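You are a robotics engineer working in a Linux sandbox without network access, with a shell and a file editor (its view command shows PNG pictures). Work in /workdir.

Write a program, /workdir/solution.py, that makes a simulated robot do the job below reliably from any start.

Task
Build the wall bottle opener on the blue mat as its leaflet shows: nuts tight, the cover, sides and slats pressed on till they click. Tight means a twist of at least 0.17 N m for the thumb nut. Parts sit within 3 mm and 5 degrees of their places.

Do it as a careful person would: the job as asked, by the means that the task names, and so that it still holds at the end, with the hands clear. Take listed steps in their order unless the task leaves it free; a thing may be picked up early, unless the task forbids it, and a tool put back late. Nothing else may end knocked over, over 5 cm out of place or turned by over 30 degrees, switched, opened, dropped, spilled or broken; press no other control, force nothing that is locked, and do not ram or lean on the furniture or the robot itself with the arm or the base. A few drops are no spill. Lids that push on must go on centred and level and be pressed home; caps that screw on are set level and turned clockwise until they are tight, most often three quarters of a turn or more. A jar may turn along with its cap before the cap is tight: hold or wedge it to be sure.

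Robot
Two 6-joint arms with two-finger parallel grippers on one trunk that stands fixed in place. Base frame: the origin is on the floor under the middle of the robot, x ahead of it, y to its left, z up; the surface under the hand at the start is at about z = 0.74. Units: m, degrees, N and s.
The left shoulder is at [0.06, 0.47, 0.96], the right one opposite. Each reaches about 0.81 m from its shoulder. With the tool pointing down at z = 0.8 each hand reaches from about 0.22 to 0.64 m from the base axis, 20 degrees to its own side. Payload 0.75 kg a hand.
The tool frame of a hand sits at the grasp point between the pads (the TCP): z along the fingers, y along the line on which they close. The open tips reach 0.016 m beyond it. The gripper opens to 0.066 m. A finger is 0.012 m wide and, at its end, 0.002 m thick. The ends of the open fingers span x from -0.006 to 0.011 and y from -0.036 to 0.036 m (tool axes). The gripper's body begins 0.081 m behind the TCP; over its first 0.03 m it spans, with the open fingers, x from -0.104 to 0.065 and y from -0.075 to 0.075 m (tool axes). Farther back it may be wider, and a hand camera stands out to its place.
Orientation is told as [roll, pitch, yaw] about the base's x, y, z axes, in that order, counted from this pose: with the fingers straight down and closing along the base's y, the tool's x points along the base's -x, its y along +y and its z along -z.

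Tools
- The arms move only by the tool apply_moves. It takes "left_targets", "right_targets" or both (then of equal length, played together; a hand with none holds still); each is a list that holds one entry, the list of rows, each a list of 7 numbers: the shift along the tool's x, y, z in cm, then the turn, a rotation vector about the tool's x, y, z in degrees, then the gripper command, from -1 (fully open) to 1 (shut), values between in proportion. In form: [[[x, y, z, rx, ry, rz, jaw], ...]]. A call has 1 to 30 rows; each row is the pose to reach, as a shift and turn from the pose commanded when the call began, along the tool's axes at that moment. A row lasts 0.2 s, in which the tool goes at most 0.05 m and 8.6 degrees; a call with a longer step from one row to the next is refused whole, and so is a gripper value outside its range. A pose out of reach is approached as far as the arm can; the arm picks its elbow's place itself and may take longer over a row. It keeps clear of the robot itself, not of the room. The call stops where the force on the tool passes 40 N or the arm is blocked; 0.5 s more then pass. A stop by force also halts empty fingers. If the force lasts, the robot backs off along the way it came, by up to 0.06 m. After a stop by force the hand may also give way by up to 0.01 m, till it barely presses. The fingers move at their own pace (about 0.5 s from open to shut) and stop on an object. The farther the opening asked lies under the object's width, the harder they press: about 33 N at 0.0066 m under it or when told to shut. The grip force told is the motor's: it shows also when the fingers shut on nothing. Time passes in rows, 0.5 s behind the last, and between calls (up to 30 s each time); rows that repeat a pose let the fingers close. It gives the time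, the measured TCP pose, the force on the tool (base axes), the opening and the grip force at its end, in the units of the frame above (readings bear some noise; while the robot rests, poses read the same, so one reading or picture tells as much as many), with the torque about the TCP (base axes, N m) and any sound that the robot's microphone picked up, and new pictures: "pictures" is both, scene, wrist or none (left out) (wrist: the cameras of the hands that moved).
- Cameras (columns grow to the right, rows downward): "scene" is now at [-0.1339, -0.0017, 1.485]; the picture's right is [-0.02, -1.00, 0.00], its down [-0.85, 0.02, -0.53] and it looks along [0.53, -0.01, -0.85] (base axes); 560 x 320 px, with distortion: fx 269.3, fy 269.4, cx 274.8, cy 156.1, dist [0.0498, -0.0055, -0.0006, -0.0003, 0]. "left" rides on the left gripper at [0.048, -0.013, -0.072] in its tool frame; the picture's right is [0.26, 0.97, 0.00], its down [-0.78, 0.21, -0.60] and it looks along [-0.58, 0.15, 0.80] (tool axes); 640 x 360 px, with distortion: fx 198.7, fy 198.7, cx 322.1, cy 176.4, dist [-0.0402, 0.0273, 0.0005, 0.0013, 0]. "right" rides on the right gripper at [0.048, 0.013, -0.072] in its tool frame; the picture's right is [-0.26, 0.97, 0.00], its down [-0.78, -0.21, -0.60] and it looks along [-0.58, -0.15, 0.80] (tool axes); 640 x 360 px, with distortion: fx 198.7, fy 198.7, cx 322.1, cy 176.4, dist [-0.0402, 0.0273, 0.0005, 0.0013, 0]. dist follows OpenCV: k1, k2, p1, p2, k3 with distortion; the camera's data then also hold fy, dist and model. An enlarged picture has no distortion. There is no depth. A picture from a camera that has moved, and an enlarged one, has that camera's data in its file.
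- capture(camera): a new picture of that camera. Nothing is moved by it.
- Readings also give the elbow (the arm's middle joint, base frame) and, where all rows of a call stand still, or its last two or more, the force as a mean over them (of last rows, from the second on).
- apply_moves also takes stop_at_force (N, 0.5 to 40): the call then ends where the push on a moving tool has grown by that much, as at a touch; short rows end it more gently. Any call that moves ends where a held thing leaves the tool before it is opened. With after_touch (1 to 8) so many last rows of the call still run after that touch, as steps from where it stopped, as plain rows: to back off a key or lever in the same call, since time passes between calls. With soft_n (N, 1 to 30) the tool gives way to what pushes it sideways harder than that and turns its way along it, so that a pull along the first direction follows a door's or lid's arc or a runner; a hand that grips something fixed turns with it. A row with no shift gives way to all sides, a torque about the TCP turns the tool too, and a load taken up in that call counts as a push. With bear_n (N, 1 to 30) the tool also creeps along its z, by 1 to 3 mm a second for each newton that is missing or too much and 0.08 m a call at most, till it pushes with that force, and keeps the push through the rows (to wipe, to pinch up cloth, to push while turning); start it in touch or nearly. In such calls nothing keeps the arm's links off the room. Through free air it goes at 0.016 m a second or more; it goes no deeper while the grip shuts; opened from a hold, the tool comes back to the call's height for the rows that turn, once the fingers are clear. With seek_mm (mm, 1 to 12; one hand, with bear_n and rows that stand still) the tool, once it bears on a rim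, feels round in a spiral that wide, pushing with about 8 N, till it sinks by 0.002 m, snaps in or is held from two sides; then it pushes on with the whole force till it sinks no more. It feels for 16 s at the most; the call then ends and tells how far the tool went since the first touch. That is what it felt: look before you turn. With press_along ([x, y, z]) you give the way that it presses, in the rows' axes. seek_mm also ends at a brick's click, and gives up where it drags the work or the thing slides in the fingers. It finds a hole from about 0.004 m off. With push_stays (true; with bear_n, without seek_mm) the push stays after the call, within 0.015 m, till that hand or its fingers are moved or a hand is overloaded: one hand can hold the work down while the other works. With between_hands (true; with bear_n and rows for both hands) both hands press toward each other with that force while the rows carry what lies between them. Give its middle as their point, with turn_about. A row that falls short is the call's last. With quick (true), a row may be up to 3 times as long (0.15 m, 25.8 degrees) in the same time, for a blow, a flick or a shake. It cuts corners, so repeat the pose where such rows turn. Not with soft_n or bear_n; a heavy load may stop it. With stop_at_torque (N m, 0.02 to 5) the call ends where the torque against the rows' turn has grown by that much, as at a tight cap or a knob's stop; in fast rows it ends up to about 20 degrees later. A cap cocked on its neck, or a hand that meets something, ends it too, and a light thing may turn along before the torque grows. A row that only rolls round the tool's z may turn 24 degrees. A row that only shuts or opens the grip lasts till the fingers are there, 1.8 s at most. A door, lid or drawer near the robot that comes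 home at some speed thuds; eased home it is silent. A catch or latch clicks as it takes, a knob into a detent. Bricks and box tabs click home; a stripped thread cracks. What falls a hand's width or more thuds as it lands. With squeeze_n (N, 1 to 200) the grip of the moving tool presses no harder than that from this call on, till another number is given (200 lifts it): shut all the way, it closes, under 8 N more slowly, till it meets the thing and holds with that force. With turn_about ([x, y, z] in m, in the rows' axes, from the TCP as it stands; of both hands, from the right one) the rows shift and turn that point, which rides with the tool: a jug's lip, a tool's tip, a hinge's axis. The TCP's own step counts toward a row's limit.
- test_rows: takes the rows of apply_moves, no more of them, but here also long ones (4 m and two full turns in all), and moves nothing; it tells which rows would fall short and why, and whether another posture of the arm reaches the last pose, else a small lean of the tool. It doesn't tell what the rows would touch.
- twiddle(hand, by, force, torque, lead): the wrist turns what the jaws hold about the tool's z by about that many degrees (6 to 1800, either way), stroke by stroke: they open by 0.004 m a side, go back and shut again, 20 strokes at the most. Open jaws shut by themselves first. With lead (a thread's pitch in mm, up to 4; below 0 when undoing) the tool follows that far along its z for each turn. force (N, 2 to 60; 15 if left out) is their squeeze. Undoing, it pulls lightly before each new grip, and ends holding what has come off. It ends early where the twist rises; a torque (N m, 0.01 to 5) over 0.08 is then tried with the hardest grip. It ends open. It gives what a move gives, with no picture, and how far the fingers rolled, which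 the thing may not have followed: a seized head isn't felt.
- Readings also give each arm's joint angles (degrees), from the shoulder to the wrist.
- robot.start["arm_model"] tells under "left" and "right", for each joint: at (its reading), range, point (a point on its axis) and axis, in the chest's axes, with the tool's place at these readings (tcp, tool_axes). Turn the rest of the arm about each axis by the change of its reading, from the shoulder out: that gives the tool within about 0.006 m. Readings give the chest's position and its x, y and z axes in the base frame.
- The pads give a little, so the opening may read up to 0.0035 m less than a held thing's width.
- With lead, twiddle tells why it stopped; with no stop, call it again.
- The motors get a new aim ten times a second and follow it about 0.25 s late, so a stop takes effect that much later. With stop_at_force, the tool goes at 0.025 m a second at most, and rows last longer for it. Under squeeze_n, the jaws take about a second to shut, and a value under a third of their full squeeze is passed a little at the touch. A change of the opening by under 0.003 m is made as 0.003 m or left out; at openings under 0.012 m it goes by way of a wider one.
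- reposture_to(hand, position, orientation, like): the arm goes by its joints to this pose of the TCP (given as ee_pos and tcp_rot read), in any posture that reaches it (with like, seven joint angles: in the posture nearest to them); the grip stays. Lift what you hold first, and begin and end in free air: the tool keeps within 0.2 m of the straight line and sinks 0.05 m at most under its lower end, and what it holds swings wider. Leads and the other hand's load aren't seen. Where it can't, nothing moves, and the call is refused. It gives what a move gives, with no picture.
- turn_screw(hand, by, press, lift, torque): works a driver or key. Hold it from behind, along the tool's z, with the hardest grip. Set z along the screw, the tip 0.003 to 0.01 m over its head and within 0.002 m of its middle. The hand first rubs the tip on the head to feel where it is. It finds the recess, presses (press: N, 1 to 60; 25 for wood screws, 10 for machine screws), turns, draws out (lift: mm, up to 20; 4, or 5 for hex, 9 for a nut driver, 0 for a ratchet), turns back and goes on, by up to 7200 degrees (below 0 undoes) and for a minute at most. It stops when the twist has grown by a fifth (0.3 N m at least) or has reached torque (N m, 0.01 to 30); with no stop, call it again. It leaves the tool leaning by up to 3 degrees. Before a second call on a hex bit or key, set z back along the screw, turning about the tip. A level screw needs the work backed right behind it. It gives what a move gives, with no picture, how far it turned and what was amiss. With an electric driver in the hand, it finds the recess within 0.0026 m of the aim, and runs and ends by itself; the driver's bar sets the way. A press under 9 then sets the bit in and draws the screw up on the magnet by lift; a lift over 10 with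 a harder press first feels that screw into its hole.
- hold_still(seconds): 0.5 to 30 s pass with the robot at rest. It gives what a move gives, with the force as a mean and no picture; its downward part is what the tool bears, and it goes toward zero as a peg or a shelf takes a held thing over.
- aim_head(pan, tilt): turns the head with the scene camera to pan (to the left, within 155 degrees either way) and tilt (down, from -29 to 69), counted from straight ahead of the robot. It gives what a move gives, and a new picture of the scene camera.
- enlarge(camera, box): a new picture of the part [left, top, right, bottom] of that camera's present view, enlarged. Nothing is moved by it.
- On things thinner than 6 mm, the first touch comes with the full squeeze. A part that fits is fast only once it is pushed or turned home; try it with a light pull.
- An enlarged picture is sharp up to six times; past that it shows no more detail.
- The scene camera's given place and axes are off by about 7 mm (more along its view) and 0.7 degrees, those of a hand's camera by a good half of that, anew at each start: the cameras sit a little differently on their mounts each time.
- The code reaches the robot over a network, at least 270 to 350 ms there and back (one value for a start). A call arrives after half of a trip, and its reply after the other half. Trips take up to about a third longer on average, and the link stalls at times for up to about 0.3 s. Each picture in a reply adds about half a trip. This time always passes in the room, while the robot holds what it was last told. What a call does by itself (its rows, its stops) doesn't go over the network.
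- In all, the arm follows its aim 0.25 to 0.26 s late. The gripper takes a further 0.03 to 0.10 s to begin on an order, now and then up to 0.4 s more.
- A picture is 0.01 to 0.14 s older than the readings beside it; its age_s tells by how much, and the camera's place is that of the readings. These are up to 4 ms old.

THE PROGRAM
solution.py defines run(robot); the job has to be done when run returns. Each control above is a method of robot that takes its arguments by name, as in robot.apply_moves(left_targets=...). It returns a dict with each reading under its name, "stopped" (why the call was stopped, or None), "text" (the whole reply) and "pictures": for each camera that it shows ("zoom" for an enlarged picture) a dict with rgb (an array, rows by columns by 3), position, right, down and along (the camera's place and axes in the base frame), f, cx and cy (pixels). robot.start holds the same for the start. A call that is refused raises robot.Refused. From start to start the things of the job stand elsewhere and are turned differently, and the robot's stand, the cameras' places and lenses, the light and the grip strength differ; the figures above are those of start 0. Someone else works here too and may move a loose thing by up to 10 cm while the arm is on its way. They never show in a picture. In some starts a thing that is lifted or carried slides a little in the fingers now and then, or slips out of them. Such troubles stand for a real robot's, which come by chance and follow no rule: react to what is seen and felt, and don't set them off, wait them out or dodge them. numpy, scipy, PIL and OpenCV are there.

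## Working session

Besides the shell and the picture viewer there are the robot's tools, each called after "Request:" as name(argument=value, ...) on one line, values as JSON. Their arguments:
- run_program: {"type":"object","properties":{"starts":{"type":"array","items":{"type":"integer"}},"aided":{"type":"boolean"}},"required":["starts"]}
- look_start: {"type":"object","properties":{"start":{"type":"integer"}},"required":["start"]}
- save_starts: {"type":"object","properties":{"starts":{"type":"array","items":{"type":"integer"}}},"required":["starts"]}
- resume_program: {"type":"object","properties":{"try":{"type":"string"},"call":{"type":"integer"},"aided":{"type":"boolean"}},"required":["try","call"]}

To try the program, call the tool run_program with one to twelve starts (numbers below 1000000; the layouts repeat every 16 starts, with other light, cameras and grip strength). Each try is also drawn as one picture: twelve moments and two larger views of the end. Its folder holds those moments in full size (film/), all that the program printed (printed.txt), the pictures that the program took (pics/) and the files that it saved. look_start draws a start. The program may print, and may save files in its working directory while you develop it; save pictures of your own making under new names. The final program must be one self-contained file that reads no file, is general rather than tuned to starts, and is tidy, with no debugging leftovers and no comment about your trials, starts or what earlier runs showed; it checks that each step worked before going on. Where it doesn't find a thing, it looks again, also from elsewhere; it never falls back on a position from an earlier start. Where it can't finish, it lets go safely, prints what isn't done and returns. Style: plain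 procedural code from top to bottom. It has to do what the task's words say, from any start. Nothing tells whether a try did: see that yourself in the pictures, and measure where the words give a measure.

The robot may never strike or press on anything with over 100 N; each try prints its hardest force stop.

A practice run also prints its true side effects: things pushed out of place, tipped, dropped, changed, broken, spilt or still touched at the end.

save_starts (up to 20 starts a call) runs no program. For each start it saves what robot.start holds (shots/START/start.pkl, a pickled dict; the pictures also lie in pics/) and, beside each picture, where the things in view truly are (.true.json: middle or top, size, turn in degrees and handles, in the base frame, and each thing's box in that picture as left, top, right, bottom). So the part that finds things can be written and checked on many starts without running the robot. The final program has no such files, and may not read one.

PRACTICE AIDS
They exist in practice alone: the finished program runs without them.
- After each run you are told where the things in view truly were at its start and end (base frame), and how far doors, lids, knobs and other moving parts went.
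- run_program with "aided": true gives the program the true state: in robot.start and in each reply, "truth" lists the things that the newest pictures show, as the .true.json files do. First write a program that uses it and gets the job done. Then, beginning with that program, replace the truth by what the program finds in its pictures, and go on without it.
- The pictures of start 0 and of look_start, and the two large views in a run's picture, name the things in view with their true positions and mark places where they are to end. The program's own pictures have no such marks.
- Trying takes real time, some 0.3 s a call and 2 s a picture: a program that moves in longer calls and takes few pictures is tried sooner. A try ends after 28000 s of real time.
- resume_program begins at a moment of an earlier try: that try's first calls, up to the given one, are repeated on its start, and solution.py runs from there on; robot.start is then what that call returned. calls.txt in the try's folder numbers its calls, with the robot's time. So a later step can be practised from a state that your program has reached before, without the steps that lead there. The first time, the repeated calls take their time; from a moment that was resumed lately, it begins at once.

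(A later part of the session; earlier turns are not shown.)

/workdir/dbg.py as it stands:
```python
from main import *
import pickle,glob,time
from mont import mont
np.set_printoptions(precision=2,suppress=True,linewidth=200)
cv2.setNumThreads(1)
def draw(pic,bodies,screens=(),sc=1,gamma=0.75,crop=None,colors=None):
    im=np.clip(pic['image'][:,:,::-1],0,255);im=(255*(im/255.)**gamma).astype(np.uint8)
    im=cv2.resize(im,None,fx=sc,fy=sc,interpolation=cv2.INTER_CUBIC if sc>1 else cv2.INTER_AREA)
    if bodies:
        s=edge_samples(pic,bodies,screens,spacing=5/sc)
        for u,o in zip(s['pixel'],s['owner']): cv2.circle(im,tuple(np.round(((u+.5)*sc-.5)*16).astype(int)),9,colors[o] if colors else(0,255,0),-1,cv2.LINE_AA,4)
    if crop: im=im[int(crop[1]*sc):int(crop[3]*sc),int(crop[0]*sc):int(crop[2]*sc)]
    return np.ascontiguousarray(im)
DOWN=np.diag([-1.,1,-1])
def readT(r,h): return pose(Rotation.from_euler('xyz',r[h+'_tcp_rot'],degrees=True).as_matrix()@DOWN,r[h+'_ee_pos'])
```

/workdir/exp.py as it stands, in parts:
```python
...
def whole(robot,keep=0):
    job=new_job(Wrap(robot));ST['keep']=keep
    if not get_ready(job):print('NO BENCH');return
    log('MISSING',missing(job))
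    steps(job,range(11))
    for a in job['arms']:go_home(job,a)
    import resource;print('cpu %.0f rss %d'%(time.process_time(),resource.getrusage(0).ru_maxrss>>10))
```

```bash
cd /workdir; ls; wc -l src/*.py; cat exp.py; cat build.py; ls runs | tail -20
```

```text
__pycache__
ba.pkl
ba.py
ba2.py
band.py
body.py
build.py
col.py
dbg.py
dev.py
ed.py
err.py
exp.py
final.py
final_031.py
fing.py
kin.py
lay.py
ld.py
main.py
mont.py
mv.py
mv2.py
mv3.py
mv4.py
pics
rect.py
rep.py
rep2.py
runs
shots
solution.py
src
src_027
start0
stiff.py
t1.py
t2.py
t_a.py
t_dbg.py
t_dim.py
t_find.py
t_map.py
t_mv.py
t_mv2.py
t_nut.py
t_pl2.py
t_plan.py
t_tw.py
t_way.py
t_x.py
v
vis.py
   270 src/a_geometry.py
   180 src/b_vision.py
   252 src/c_find.py
   197 src/d_arms.py
   412 src/e_plan.py
   169 src/f_look.py
   498 src/g_skills.py
    83 src/h_run.py
  2061 total
"""development harness: logs, truth comparison, overlays, checkpoints"""
import sys,os; sys.path.insert(0,'/workdir')
import main
from main import *
from dbg import draw
from col import NAMES
import pickle,time,json,functools
cv2.setNumThreads(1)
np.set_printoptions(precision=1,suppress=True,linewidth=200)
ST={'truth':None,'n':0,'calls':0,'depth':0,'keep':0}
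U=np.r_[[1e3]*3,[57.3]*3]
def tbodies(tr): return [{'kind':NAMES[t['name']],'c':np.array(t['centre']),'yaw':t['yaw'],'tilt':t['tilt']} for t in tr if t['name'] in NAMES]
def log(*a):
    with np.printoptions(precision=2):print(' '*ST['depth']+'#%d'%ST['calls'],*a,file=ST['f'],flush=True)
class Wrap:
    def __init__(s,r): s.r=r;s.start=r.start;s.Refused=r.Refused;s.log=open('replies.txt','w');ST['f']=open('log.txt','w')
    def __getattr__(s,n):
        f=getattr(s.r,n)
        def g(**k):
            r=f(**k);ST['calls']+=1
            if 'clock' in r:ST['last']=r
            if r.get('truth'):ST['truth']=r['truth']
            if r.get('heard') or r.get('stopped') or any('reach' in x for x in r):log('!!',r.get('heard'),r.get('stopped'),[x for x in r if 'reach' in x])
            s.log.write('#%d %s %s\n%s\n'%(ST['calls'],n,{a:b for a,b in k.items() if 'targets' not in a},r['text'].split('truth')[0][:1500]));s.log.flush()
            return r
        return g
def rel(job,body):
    T=tbodies(ST['truth'] or []);b=[t for t in T if t['kind']=='board'];c=[t for t in T if t['kind']==body['kind']]
    if not b or not c:return ''
    Bt=flat(*b[0]['c'][:2],TABLE+.002,b[0]['yaw']*DEG);Be=job['board']['pose']
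    e=carry(invert(Be),middle_of(body));t=min(c,key=lambda t:size(carry(invert(Bt),t['c'])-e));tt=carry(invert(Bt),t['c'])
    return 'true %s err %s tilt %.0f/%.0f'%(np.round(tt*1e3),(e-tt)*1e3,np.degrees(np.arccos(min(1,body['pose'][2,2]))),t['tilt'])
_look=main.look
def look(job,arm,target=None,close=True):
    r=_look(job,arm,target,close);pics,bodies,fitted,members,match,cam,n,good=job.pop('debug');ST['n']+=1
    F=[b for b in fitted if 'image' in b];S=[b for b in fitted if b.get('kind') in('fingers','surroundings')];B=[b for b in fitted if 'shape' in b and b['kind'] not in('fingers','surroundings')]
    cv2.imwrite('L%03d.jpg'%ST['n'],np.hstack([cv2.resize(draw(p,B,S),(640,360)) for p in F]))
    b=arm['held'] or target
    if ST['keep']:pickle.dump(dict(pics=[dict({k:p[k] for k in('pose','focal','centre','lens')},image=cv2.imencode('.png',p['image'].round().astype(np.uint8))[1]) for p in F],bodies=[{k:x.get(k) for k in('kind','pose','state')} for x in B],fingers=(S[0]['pose'],arm['gap']+.002*(arm['held'] is not None)),truth=ST['truth'],target=[i for i,x in enumerate(B) if b and x['kind']==b['kind'] and size(x['pose'][:3,3]-b['pose'][:3,3])<.002][:1]),open('L%03d.pkl'%ST['n'],'wb'))
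    o='' if b is None else '%s %.2f/%d %s'%(b['kind'],b['match'],b['seen'],rel(job,b))
    if arm['held'] is not None and 'place' in b:
        d=difference(np.eye(4),held_offset(job,arm))*U
        if size(d[:3])<60:o+=' at %s'%np.round(d,1)
    log('L%d'%ST['n'],'ok' if r is not None else 'BAD','x%d m%.2f brd %.2f/%d cam %.1f/%.1f'%(n,match,job['board']['match'],job['board']['seen'],*[size(x) for x in((cam['twists']@cam['moved'])*U).reshape(2,3)]),o)
    return r
main.look=look
def traced(name):
    f=getattr(main,name)
    def g(*a,**k):
        log(name,*[x for x in a if isinstance(x,str)]);ST['depth']+=1;r=f(*a,**k);ST['depth']-=1
        if r is False:log(name,'FALSE')
        return r
    setattr(main,name,g)
for n in'take_hold put_down slide_board catch_thread lower_onto hook_into push_down screw_tight survey press_on free_hand centre_board'.split():
    if hasattr(main,n):traced(n)
_bear=main.bear
def bear(arm,goal,force,*a,**k):
    r=_bear(arm,goal,force,*a,**k);job=ST['job'];p=arm['held']
    d=difference(np.eye(4),held_offset(job,arm)) if p is not None and 'place' in p else difference(goal,grip_pose(arm))
    log('  bear',force,np.round(d*U,1),r[arm['hand']+'_wrist_force']);return r
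main.bear=bear
_follow=main.follow
def follow(arm,path,free=True,**k):
    q=arm['joints'];pl=arm['play'].copy();r=_follow(arm,path,free,**k)
    if free and not r['stopped']:
        with open('moves.pkl','ab') as f:pickle.dump(dict(n=ST['calls'],hand=arm['hand'],q0=q,path=np.array(path),q=arm['joints'],aim=joints_at(arm['hand'],arm['aim']),play=pl,held=arm['held'] and arm['held']['kind'],F=r[arm['hand']+'_wrist_force']),f)
    return r
main.follow=follow
def save(job,name):
    j={k:v for k,v in job.items() if k not in('robot','debug','log')};j['arms']=[dict(a,robot=None) for a in job['arms']];pickle.dump(j,open(name,'wb'))
def load(robot,name):
    j=pickle.load(open(name,'rb'));j['robot']=robot;j['log']=log;ST['job']=j
    for a in j['arms']:a['robot']=robot
    for b in things(j)+j['parts']:
        if b['kind'] in SHAPES:b['shape']=SHAPES[b['kind']]
    j={**make_job(robot),**j};ST['job']=j
    for a in j['arms']:a.setdefault('adrift',False);a.setdefault('camera',picture_of(robot.start['pictures'].get(a['hand']) or pickle.load(open('/workdir/shots/0/start.pkl','rb'))['pictures'][a['hand']]));a['angles']=robot.start[a['hand']+'_joint angles']
    j['surroundings']['shape']=SURROUNDINGS
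    return j
def new_job(robot):
    ST['job']=dict(make_job(robot),log=log);return ST['job']
def steps(job,which,base=0):
    for i in which:
        save(job,'s%d_%d.pkl'%(i,base+ST['calls']));t=time.time();ok=main.do_step(job,*steps_for(job)[i]);ok and i in(7,10) and main.centre_board(job);print(i,STEPS[i][0],ok,'%.0fs'%(time.time()-t),end='; ',flush=True)
        if not ok:return False
    save(job,'s11_%d.pkl'%(base+ST['calls']));return True
def whole(robot,keep=0):
    job=new_job(Wrap(robot));ST['keep']=keep
    if not get_ready(job):print('NO BENCH');return
    log('MISSING',missing(job))
    steps(job,range(11))
    for a in job['arms']:go_home(job,a)
    import resource;print('cpu %.0f rss %d'%(time.process_time(),resource.getrusage(0).ru_maxrss>>10))
import glob,sys
text=''.join(open(f).read() for f in sorted(glob.glob('/workdir/src/[a-z]_*.py'))).rstrip()+'\n'
open('/workdir/main.py','w').write(text)
clean=''.join(l for l in text.splitlines(True) if "job['log']" not in l and "job['debug']" not in l)
open('/workdir/final.py','w').write(clean)
026_start0
026_start3
027_start0
027_start1
027_start2
027_start3
027_start5
027_start6
028_start0
029_start17
029_start18
029_start19
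029_start20
029_start21
029_start23
029_start25
029_start26
029_start27
030_start14
031_start32
```

```bash
cd /workdir; python3 build.py; cat > solution.py <<'E'
import sys; sys.path.insert(0,'/workdir')
from exp import *
def run(robot): whole(robot,1)
E
cat src/a_geometry.py src/b_vision.py
```

```text
"""Builds the wall bottle opener on the blue mat, in the order of its leaflet.

Things are found and measured by fitting the edges of their shapes to the pictures. Each picture of
a hand camera also teaches the program how that arm's true pose differs from its readings.
Lengths are in metres and angles in radians; only the shapes are given in millimetres.
"""
import contextlib
import itertools

import cv2
import numpy as np
from scipy.spatial import ConvexHull
from scipy.spatial.transform import Rotation

MM = 0.001
DEG = np.pi / 180
TABLE = 0.74
UP = np.array([0.0, 0.0, 1.0])
HANDS = ('left', 'right')


# ---------------------------------------------------------------- rigid motions

def pose(turn=np.eye(3), place=(0, 0, 0)):
    out = np.zeros(np.broadcast_shapes(np.shape(turn)[:-2], np.shape(place)[:-1]) + (4, 4))
    out[..., :3, :3], out[..., :3, 3], out[..., 3, 3] = turn, place, 1
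    return out


def rotation(vector):
    return Rotation.from_rotvec(vector).as_matrix()


def about(axis, angle):
    """Rotation matrices about the x, y or z axis (0, 1, 2), for one angle or an array of them."""
    i, j = (axis + 1) % 3, (axis + 2) % 3
    out = np.zeros(np.shape(angle) + (3, 3))
    out[..., axis, axis] = 1
    out[..., i, i] = out[..., j, j] = np.cos(angle)
    out[..., j, i], out[..., i, j] = np.sin(angle), -np.sin(angle)
    return out


def flat(x, y, z, yaw=0.0):
    return pose(about(2, yaw), (x, y, z))


def raised(frame, height):
    return flat(0, 0, height) @ frame


def invert(frame):
    back = np.swapaxes(frame[..., :3, :3], -1, -2)
    return pose(back, -(back @ frame[..., :3, 3:])[..., 0])


def carry(frame, points):
    return points @ frame[:3, :3].T + frame[:3, 3]


def twisted(frame, twist, pivot=None):
    """The frame shifted by twist[:3] and turned by twist[3:] about the pivot (its origin if none)."""
    pivot = frame[:3, 3] if pivot is None else pivot
    turn = rotation(twist[3:])
    return pose(turn @ frame[:3, :3], pivot + turn @ (frame[:3, 3] - pivot) + twist[:3])


def difference(start, end):
    """The twist that takes start to end."""
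    turn = Rotation.from_matrix(end[:3, :3] @ start[:3, :3].T).as_rotvec()
    return np.r_[end[:3, 3] - start[:3, 3], turn]


def size(vector):
    return float(np.linalg.norm(vector))


def yaw_of(frame):
    return np.arctan2(frame[1, 0], frame[0, 0])


def spread(shift=0.0, height=0.0, tilt=0.0, yaw=0.0):
    """Columns of twists, each as large as the doubt about a pose in that direction."""
    sizes = np.array([shift, shift, height, tilt, tilt, yaw])
    return np.diag(sizes)[:, sizes > 0]


# ---------------------------------------------------------------- shapes

def straight_edge(start, end, normals, gap):
    start, end = np.array(start, float), np.array(end, float)
    length = size(end - start)
    count = max(1, round(length / gap))
    along = (end - start) / length
    points = start + np.outer(0.7 + (np.arange(count) + 0.5) / count * (length - 1.4), along)
    return np.hstack([points, np.tile(np.r_[along, normals[0], normals[1]], (count, 1))])


def round_edge(x, y, radius, z, slopes, gap):
    """A circle between two faces, whose normals rise by these slopes (degrees) from straight outward."""
    angle = np.linspace(0, 2 * np.pi, max(14, round(8 * radius / gap)), endpoint=False)
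    out = np.column_stack([np.cos(angle), np.sin(angle), 0 * angle])
    normals = [out * np.cos(slope * DEG) + UP * np.sin(slope * DEG) for slope in slopes]
    return np.hstack([out * radius + (x, y, z), np.cross(UP, out), *normals])


def box_edges(low, high, top_only, gap):
    edges = []
    for i, a, b in np.ndindex(3, 2, 2):
        j, k = (i + 1) % 3, (i + 2) % 3
        start = low.copy()
        start[j], start[k] = (low, high)[a][j], (low, high)[b][k]
        end = start.copy()
        end[i] = high[i]
        if not top_only:
            edges.append(straight_edge(start, end, (np.eye(3)[j] * (2 * a - 1), np.eye(3)[k] * (2 * b - 1)), gap))
        elif i < 2 and start[2] == high[2]:
            edges.append(straight_edge(start, end, (UP, UP), gap))
    return edges


def make_shape(*pieces, gap=1.2):
    """Edge points and convex solids of a list of pieces.

    box: a solid with slightly rounded edges; block: one without; rim: only the top edges of a box; rod: an upright
    cylinder with chamfers at its foot and head; hole: a circle on a face that looks up or down;
    wire: one edge; hull: a solid round points.
    """
    edges, rods, corners = [np.zeros((0, 12))], [], []
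    for kind, *numbers in pieces:
        numbers = np.array(numbers, float)
        if kind in ('box', 'block', 'rim'):
            low, high = numbers[0::2], numbers[1::2]
            if kind != 'block':
                inset = 0.17 * (kind == 'box')
                edges += box_edges(low + inset, high - inset, kind == 'rim', gap)
            if kind != 'rim':
                corners.append(np.array([np.where(pick, high, low) for pick in np.ndindex(2, 2, 2)]))
        elif kind == 'rod':
            x, y, radius, low, high, foot, head = numbers
            circles = [(radius, low + foot, (0, -45 if foot else -90)), (radius, high - head, (0, 45 if head else 90))]
            circles += [(radius - head, high, (45, 90))] if head else []
            edges += [round_edge(x, y, *circle, gap) for circle in circles]
            rods.append(np.array([x, y, radius, low + foot, high - head]) * MM)
            ring = about(2, np.arange(12) * np.pi / 6) @ (radius, 0, 0)
            corners.append(np.vstack([ring + (x, y, low), ring + (x, y, high)]))
        elif kind == 'hole':
            edges.append(round_edge(*numbers[:4], [90 * numbers[4]] * 2, gap))
        elif kind == 'wire':
            edges.append(straight_edge(*numbers, (UP, -UP), gap))
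        else:
            corners.append(numbers)
    edges = np.vstack(edges)
    edges[:, :3] *= MM
    solids = [(np.unique(ConvexHull(c * MM).equations.round(7), axis=0), c.min(0) * MM, c.max(0) * MM) for c in corners]
    every = np.vstack(corners) * MM
    return {'edges': edges, 'gap': gap * MM, 'rods': rods, 'solids': solids, 'corners': every,
            'middle': (every.min(0) + every.max(0)) / 2, 'radius': size(np.ptp(every, axis=0)) / 2}


def both_faces(x, y, radius, top):
    return ('hole', x, y, radius, top, 1), ('hole', x, y, radius, 0, -1)


RACK_TOP, SLOT_DEPTH = 0.018, 0.0115
SHAPES = {
    'bench': make_shape(
        ('rim', -75, 75, -180, 180, 0, 2), ('box', -255, -95, -205, 215, 0, 4),
        ('block', -75, 75, -180, 180, -9, 2),
        ('block', -250, -100, 167, 177, 0, 12), ('block', -250, -100, 113, 123, 0, 12),
        ('block', -153, -143, -200, -80, 0, 12), ('block', -207, -197, -200, -80, 0, 12),
        ('block', -242, -106, -46, 46, 0, 18), gap=3),
    'board': make_shape(
        ('box', -165, 165, -56, 56, 0, 19.9), ('rim', 142.7, 151.6, -36.7, 36.7, 0, 19.8),
        ('rim', 77.5, 138.5, 36.7, 49.3, 0, 19.8), ('rim', 77.5, 138.5, -49.3, -36.7, 0, 19.8),
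        ('rod', 16, 0, 13.3, 20, 28, 0, 1), ('hole', 16, 0, 10.6, 28, 1),
        ('rod', -135, 0, 2.7, 20, 49, 0, 0), ('rod', -45, 0, 2.7, 20, 49, 0, 0), gap=2),
    'plinth': make_shape(('box', -64, 64, -26, 26, 0, 10), *both_faces(-45, 0, 3.5, 10), *both_faces(45, 0, 3.5, 10)),
    'opener': make_shape(
        ('box', -58, 58, -21, 21, 0, 5), *both_faces(-45, 0, 3.5, 5), *both_faces(45, 0, 3.5, 5),
        ('hull', (-23, -5, 5), (-23, 5, 5), *[(x, y, z) for x, w, h in ((-12, 16, 16), (9, 19, 21))
                                              for y, z in ((-w, 5), (-0.65 * w, h), (0.65 * w, h), (w, 5))]),
        ('rim', 20, 24, -12.5, 12.5, 5, 12), ('block', 20, 24, -12.5, 12.5, 5, 12)),
    'nut': make_shape(('rod', 0, 0, 11.8, 8, 21, 0, 0), ('rod', 0, 0, 7.6, 0, 8, 0, 0), *both_faces(0, 0, 3, 21)),
    'slug': make_shape(('rod', 0, 0, 10, 0, 20, 1, 1)),
    'cover': make_shape(('rod', 0, 0, 18, 0, 26, 0, 1), ('hole', 0, 0, 13.6, 0, -1)),
    'bottom': make_shape(('box', -36, 36, -4, 4, 0, 49)),
    'side': make_shape(('box', -48, 48, -6, 6, 9.3, 52), ('box', -30, 30, -6, 6, 0, 9.3),
                       ('rod', -29, 0, 3, 52, 61, 0, 1), ('rod', 29, 0, 3, 52, 61, 0, 1)),
    'slat': make_shape(('box', -17, 17, -54, 54, 0, 10), *both_faces(0, -43, 3.3, 10), *both_faces(0, 43, 3.3, 10)),
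}

# What else stands on the table, seen from the mat's middle: the next kit and the leaflet.
SURROUNDINGS = make_shape(
    ('block', -295, 600, -268, 900, -40, 0), ('block', -257, 85, 243, 700, -9, 4),
    ('block', -88, 28, 246, 520, 0, 26), ('block', -126, 66, 257, 335, 20, 127), ('block', -99, 41, 335, 470, 0, 80),
    ('hull', *[(x, y, z) for y in (257, 335) for x, z in ((-102, 125), (42, 125), (-57, 262), (-3, 262))]),
    ('block', -215, -185, 262, 480, 0, 88),
    ('hull', *[(x, y, z) for y in (-240, 240) for x, z in ((160, 0), (400, 0), (250, 270), (400, 270))]))

# One finger in the tool's frame, with y counted from its gripping face.
FINGER_WIRES = [((4.85, -0.1, 16), (-4.85, -0.1, 16)), ((-5, 0, 15), (-17.7, 3.5, -20)), ((5.15, 3.4, 15), (12.3, 18.4, -20)),
                ((-0.9, 2.1, -3), (4.6, 4.7, -30)), ((-1.6, 2, -3), (-11.2, 4.7, -30))]
FINGER_HULLS = [[(x, y, z) for x, z, inner, outer in ((5, 16, 0, 3), (-5, 16, 0, 3), (16.2, -38, 5.6, 26.3), (-24.4, -38, 5.6, 26.3))
                 for y in (inner, outer)],
                [(x, y, z) for y in (6, 31) for x, z in ((16, -39), (25, -51), (26.5, -58), (24, -66), (28, -85), (-28, -85), (-25, -39))]]


def finger_shape(opening):
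    """Both fingers in the tool's frame, at this opening."""
    pieces = []
    for side in (-1, 1):
        def at(*points):
            return [(x, side * (opening / 2 / MM + y), z) for x, y, z in points]
        pieces += [('wire', *at(*wire)) for wire in FINGER_WIRES]
        pieces += [('hull', *at(*hull)) for hull in FINGER_HULLS]
    return make_shape(*pieces)


def outline(shape, eye):
    """Points and directions of those edges of a shape that face the eye, all in the shape's frame."""
    edges = shape['edges']
    ray = eye - edges[:, :3]
    facing = ((ray * edges[:, 6:9]).sum(1) > 0) | ((ray * edges[:, 9:]).sum(1) > 0)
    parts, shown = [edges[:, :6]], [facing]
    for x, y, radius, low, high in shape['rods']:
        away = np.hypot(eye[0] - x, eye[1] - y)
        heights = np.linspace(low + MM, high - MM, max(2, round((high - low) / shape['gap'])))
        for side in (-1, 1):
            angle = np.arctan2(eye[1] - y, eye[0] - x) + side * np.arccos(min(1, radius / away))
            line = np.tile([x + radius * np.cos(angle), y + radius * np.sin(angle), 0, 0, 0, 1], (len(heights), 1))
            line[:, 2] = heights
            parts.append(line)
            shown.append(np.full(len(heights), away > 1.3 * radius))
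    index = np.nonzero(np.concatenate(shown))[0]
    edges = np.vstack(parts)[index]
    return edges[:, :3], edges[:, 3:], index


def hidden(points, eye, body):
    """Which points the body hides from the eye."""
    back = invert(body['pose'])
    eye = carry(back, eye)
    rays = carry(back, points) - eye
    out = np.zeros(len(points), bool)
    for planes, _, _ in body['shape']['solids']:
        rate = rays @ planes[:, :3].T + 1e-12
        share = -(planes[:, :3] @ eye + planes[:, 3] + 0.0008) / rate
        out |= np.where(rate < 0, share, 0).max(1) < np.minimum(np.where(rate > 0, share, 1).min(1), 1)
    return out


def distance(points, bodies, limit=0.07):
    """How far each point is from the nearest body, up to the limit; below zero inside one."""
    every = points.reshape(-1, 3)
    out = np.full(len(every), limit)
    for body in bodies:
        local = carry(invert(body['pose']), every)
        shape = body['shape']
        around = np.nonzero(((local - shape['middle']) ** 2).sum(1) < (shape['radius'] + limit) ** 2)[0]
        local = local[around]
        for planes, low, high in shape['solids']:
            outside = np.linalg.norm(np.maximum(np.maximum(low - local, local - high), 0), axis=1)
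            near = outside < out[around]
            depth = (local[near] @ planes[:, :3].T + planes[:, 3]).max(1)
            depth = np.where(depth > 0, np.maximum(depth, outside[near]), depth)
            out[around[near]] = np.minimum(out[around[near]], depth)
    return out.reshape(points.shape[:-1])


# ---------------------------------------------------------------- fitting shapes to pictures

# Rounds of a fit: how far edges are looked for, and how far off they may lie in each step (pixels).
ROUNDS = ((8, (4, 3, 2.5)), (6, (2.5, 2, 1.5)), (4, (1.2, 1, 1)))
FINER = ROUNDS[1:]
CHANCE = np.random.default_rng(0)


def picture_of(raw):
    axes = Rotation.from_matrix(np.column_stack([raw['right'], raw['down'], raw['along']])).as_matrix()
    return {'pose': pose(axes, raw['position']), 'focal': np.array([raw['f'], raw.get('fy', raw['f'])]),
            'centre': np.array([raw['cx'], raw['cy']]), 'lens': raw.get('dist', [0] * 5),
            'image': cv2.GaussianBlur(raw['rgb'].astype(np.float32), (0, 0), 0.7)}


def project(picture, points):
    local = carry(invert(picture['pose']), points)
    depth = np.maximum(local[..., 2], 1e-4)
    x, y = np.clip(local[..., 0] / depth, -2.2, 2.2), np.clip(local[..., 1] / depth, -2.2, 2.2)
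    k1, k2, p1, p2, k3 = picture['lens']
    r = x * x + y * y
    scale = 1 + r * (k1 + r * (k2 + r * k3))
    bent = np.stack([x * scale + 2 * p1 * x * y + p2 * (r + 2 * x * x),
                     y * scale + p1 * (r + 2 * y * y) + 2 * p2 * x * y], -1)
    return bent * picture['focal'] + picture['centre'], depth


def in_frame(picture, pixels, depth, border=4):
    height, width = picture['image'].shape[:2]
    return (depth > 0.02) & (pixels > border).all(-1) & (pixels < (width - 1 - border, height - 1 - border)).all(-1)


def edge_samples(picture, bodies, screens=(), spacing=5):
    """Evenly spaced edge points of the bodies that the picture should show, past the screens."""
    eye = picture['pose'][:3, 3]
    columns = []
    for number, body in enumerate(bodies):
        points, along, index = outline(body['shape'], carry(invert(body['pose']), eye))
        columns.append((carry(body['pose'], points), along @ body['pose'][:3, :3].T * body['shape']['gap'],
                        index, np.full(len(index), number)))
    points, along, index, owner = map(np.concatenate, zip(*columns))
    pixels, depth = project(picture, points)
    step = (project(picture, points + 0.05 * along)[0] - pixels) / 0.05
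    length = np.linalg.norm(step, axis=1) + 1e-9
    keep = np.nonzero(in_frame(picture, pixels, depth) & (index * 0.618 % 1 < length / spacing - 1e-6))[0]
    for body in [*bodies, *screens]:
        keep = keep[~hidden(points[keep], eye, body)]
    normal = step[keep, ::-1] * (1, -1) / length[keep, None]
    return {'point': points[keep], 'pixel': pixels[keep], 'normal': normal, 'depth': depth[keep],
            'owner': owner[keep], 'index': index[keep]}


def colours_at(picture, pixels):
    return cv2.remap(picture['image'], pixels.astype(np.float32), None, cv2.INTER_LINEAR, borderMode=cv2.BORDER_REPLICATE)


def edges_across(picture, samples, reach):
    """Places and strengths (0 to 1) of the picture's edges along each sample's normal."""
    pixel, normal = samples['pixel'][:, None], samples['normal'][:, None]
    if not len(pixel):
        return np.zeros((2, 0, 2 * reach + 1))
    line = pixel + np.arange(-reach - 2, reach + 3)[:, None] * normal
    colour = sum(colours_at(picture, line + side * normal[..., ::-1] * (-1, 1)) for side in (-1.3, 0, 1.3)) / 3
    change = np.linalg.norm(colour[:, 2:] - colour[:, :-2], axis=2) / 2
    before, here, after = change[:, :-2], change[:, 1:-1], change[:, 2:]
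    peak = (here > before) & (here >= after)
    place = np.arange(-reach, reach + 1) + 0.5 * peak * (before - after) / np.minimum(before - 2 * here + after, -1e-6)
    contrast = (here / (colour[:, 2:-2].mean(2) + 30)) ** 2
    return place, peak * contrast / (contrast + 0.04 ** 2)


def pixel_motion(picture, points, pivot, twists):
    """How the points move in the picture for each of the twists about the pivot."""
    local = carry(invert(picture['pose']), points)
    move = (twists[:3].T + np.cross(twists[3:].T, (points - pivot)[:, None])) @ picture['pose'][:3, :3]
    return (move[..., :2] - move[..., 2:] * (local[:, :2] / local[:, 2:])[:, None]) / local[:, 2:, None] * picture['focal']


def edge_maps(picture, blur):
    """Half-size maps of the edges' strength for twelve directions."""
    if 'edges' not in picture:
        image = picture['image']
        dx, dy = cv2.Sobel(image, -1, 1, 0) / 8, cv2.Sobel(image, -1, 0, 1) / 8
        xx, xy, yy = (dx * dx).sum(2), (dx * dy).sum(2), (dy * dy).sum(2)
        contrast = (xx + yy) / (image.mean(2) + 30) ** 2
        strength, angle = contrast / (contrast + 0.05 ** 2), np.arctan2(2 * xy, xx - yy)
        picture['edges'] = [cv2.pyrDown(strength * np.exp(6 * (np.cos(angle - k * np.pi / 6) - 1))) for k in range(12)]
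    if blur not in picture:
        picture[blur] = np.stack([cv2.GaussianBlur(layer, (0, 0), blur / 2) for layer in picture['edges']]) * (blur + 1) / 2
    return picture[blur]


def edge_support(maps, pixels, normals):
    """The mean of the maps over each row of pixels."""
    layer = np.round(np.arctan2(normals[:, 1], normals[:, 0]) / (np.pi / 12)).astype(int) % 12
    column = np.clip(pixels[..., 0] / 2 + 0.5, 0, maps.shape[2] - 1).astype(int)
    row = np.clip(pixels[..., 1] / 2 + 0.5, 0, maps.shape[1] - 1).astype(int)
    return maps[layer, row, column].mean(-1)


def mover(members, twists, pivot=None):
    """Bodies and pictures that move as one, and the doubt about their pose."""
    pivot = members[0]['pose'][:3, 3] if pivot is None else pivot
    return {'members': members, 'twists': twists, 'pivot': pivot.copy(), 'moved': np.zeros(twists.shape[1])}


def shift_mover(group, amount):
    twist = group['twists'] @ amount
    for member in group['members']:
        member['pose'] = twisted(member['pose'], twist, group['pivot'])
    group['pivot'] += twist[:3]
    group['moved'] += amount


def sample_motion(picture, bodies, samples, group):
    members = [id(member) for member in group['members']]
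    sense = np.array([id(body) in members for body in bodies], float) - (id(picture) in members)
    return pixel_motion(picture, samples['point'], group['pivot'], group['twists']) * sense[samples['owner'], None, None]


def rough_fit(picture, bodies, screens, group, again=True):
    """Moves a group to the best of many random poses within its doubt, then searches ever closer.

    After a long move it searches again from there.
    """
    samples = edge_samples(picture, bodies, screens, spacing=5 if len(bodies) == 1 else 11)
    if len(samples['pixel']) < 12:
        return
    motion = sample_motion(picture, bodies, samples, group)
    count = motion.shape[1]
    doubt = np.median(np.linalg.norm(motion, axis=(1, 2)))
    best, scatter = np.zeros(count), 1.3 * np.eye(count)
    for blur, tries in ((10, 2500), (6, 1500), (3, 600), (2, 300)):
        if blur > max(doubt, 3):
            continue
        maps, tries = edge_maps(picture, blur), tries * count // 6
        for _ in range(2):
            guesses = best + CHANCE.standard_normal((tries, count)) @ scatter.T
            guesses[0] = best
            pixels = samples['pixel'] + np.tensordot(guesses, motion, (1, 1))
            merit = edge_support(maps, pixels, samples['normal']) - 0.006 * ((guesses + group['moved']) ** 2).sum(1)
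            leaders = guesses[np.argsort(-merit)[:max(14, tries // 40)]]
            best = leaders[0]
            scatter = np.linalg.cholesky((leaders - best).T @ (leaders - best) / len(leaders) + 1e-4 * np.eye(count))
    shift_mover(group, best)
    if again and np.median(np.linalg.norm(best @ motion, axis=1)) > 12:
        rough_fit(picture, bodies, screens, group, False)


def fine_fit(pictures, bodies, screens, groups, rounds=ROUNDS):
    """Least-squares fit of the groups' poses. Notes in each body how many of its edge points were in
    view and how well they match, and in each group the doubt that is left."""
    ends = np.cumsum([0] + [len(group['moved']) for group in groups])
    for reach, widths in rounds:
        columns = []
        for picture in pictures:
            samples = edge_samples(picture, bodies, screens)
            motion = np.hstack([sample_motion(picture, bodies, samples, group) for group in groups])
            noise = np.hypot(1, 0.0003 * picture['focal'][0] / samples['depth'])
            columns.append(((motion * samples['normal'][:, None]).sum(2), noise, samples['owner'],
                            *edges_across(picture, samples, reach)))
        slope, noise, owner, place, strength = map(np.concatenate, zip(*columns))
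        moved = np.concatenate([group['moved'] for group in groups])
        step = np.zeros(len(moved))
        for width in widths:
            scale = np.maximum(width, 0.8 * noise)[:, None]
            merit = strength * np.exp(-0.5 * ((place - (slope @ step)[:, None]) / scale) ** 2)
            match = merit.max(1)
            weighted = slope.T * (0.5 * match / noise ** 2)
            doubt = np.linalg.inv(weighted @ slope + np.eye(len(moved)))
            step = doubt @ (weighted @ place[np.arange(len(place)), merit.argmax(1)] - moved)
        for group, first, last in zip(groups, ends, ends[1:]):
            shift_mover(group, step[first:last])
            group['doubt'] = doubt[first:last, first:last]
    for number, body in enumerate(bodies):
        body['seen'] = int((owner == number).sum())
        body['match'] = match[owner == number].sum() / max(body['seen'], 1)
    return match.sum() / max(len(match), 1), len(match)
```

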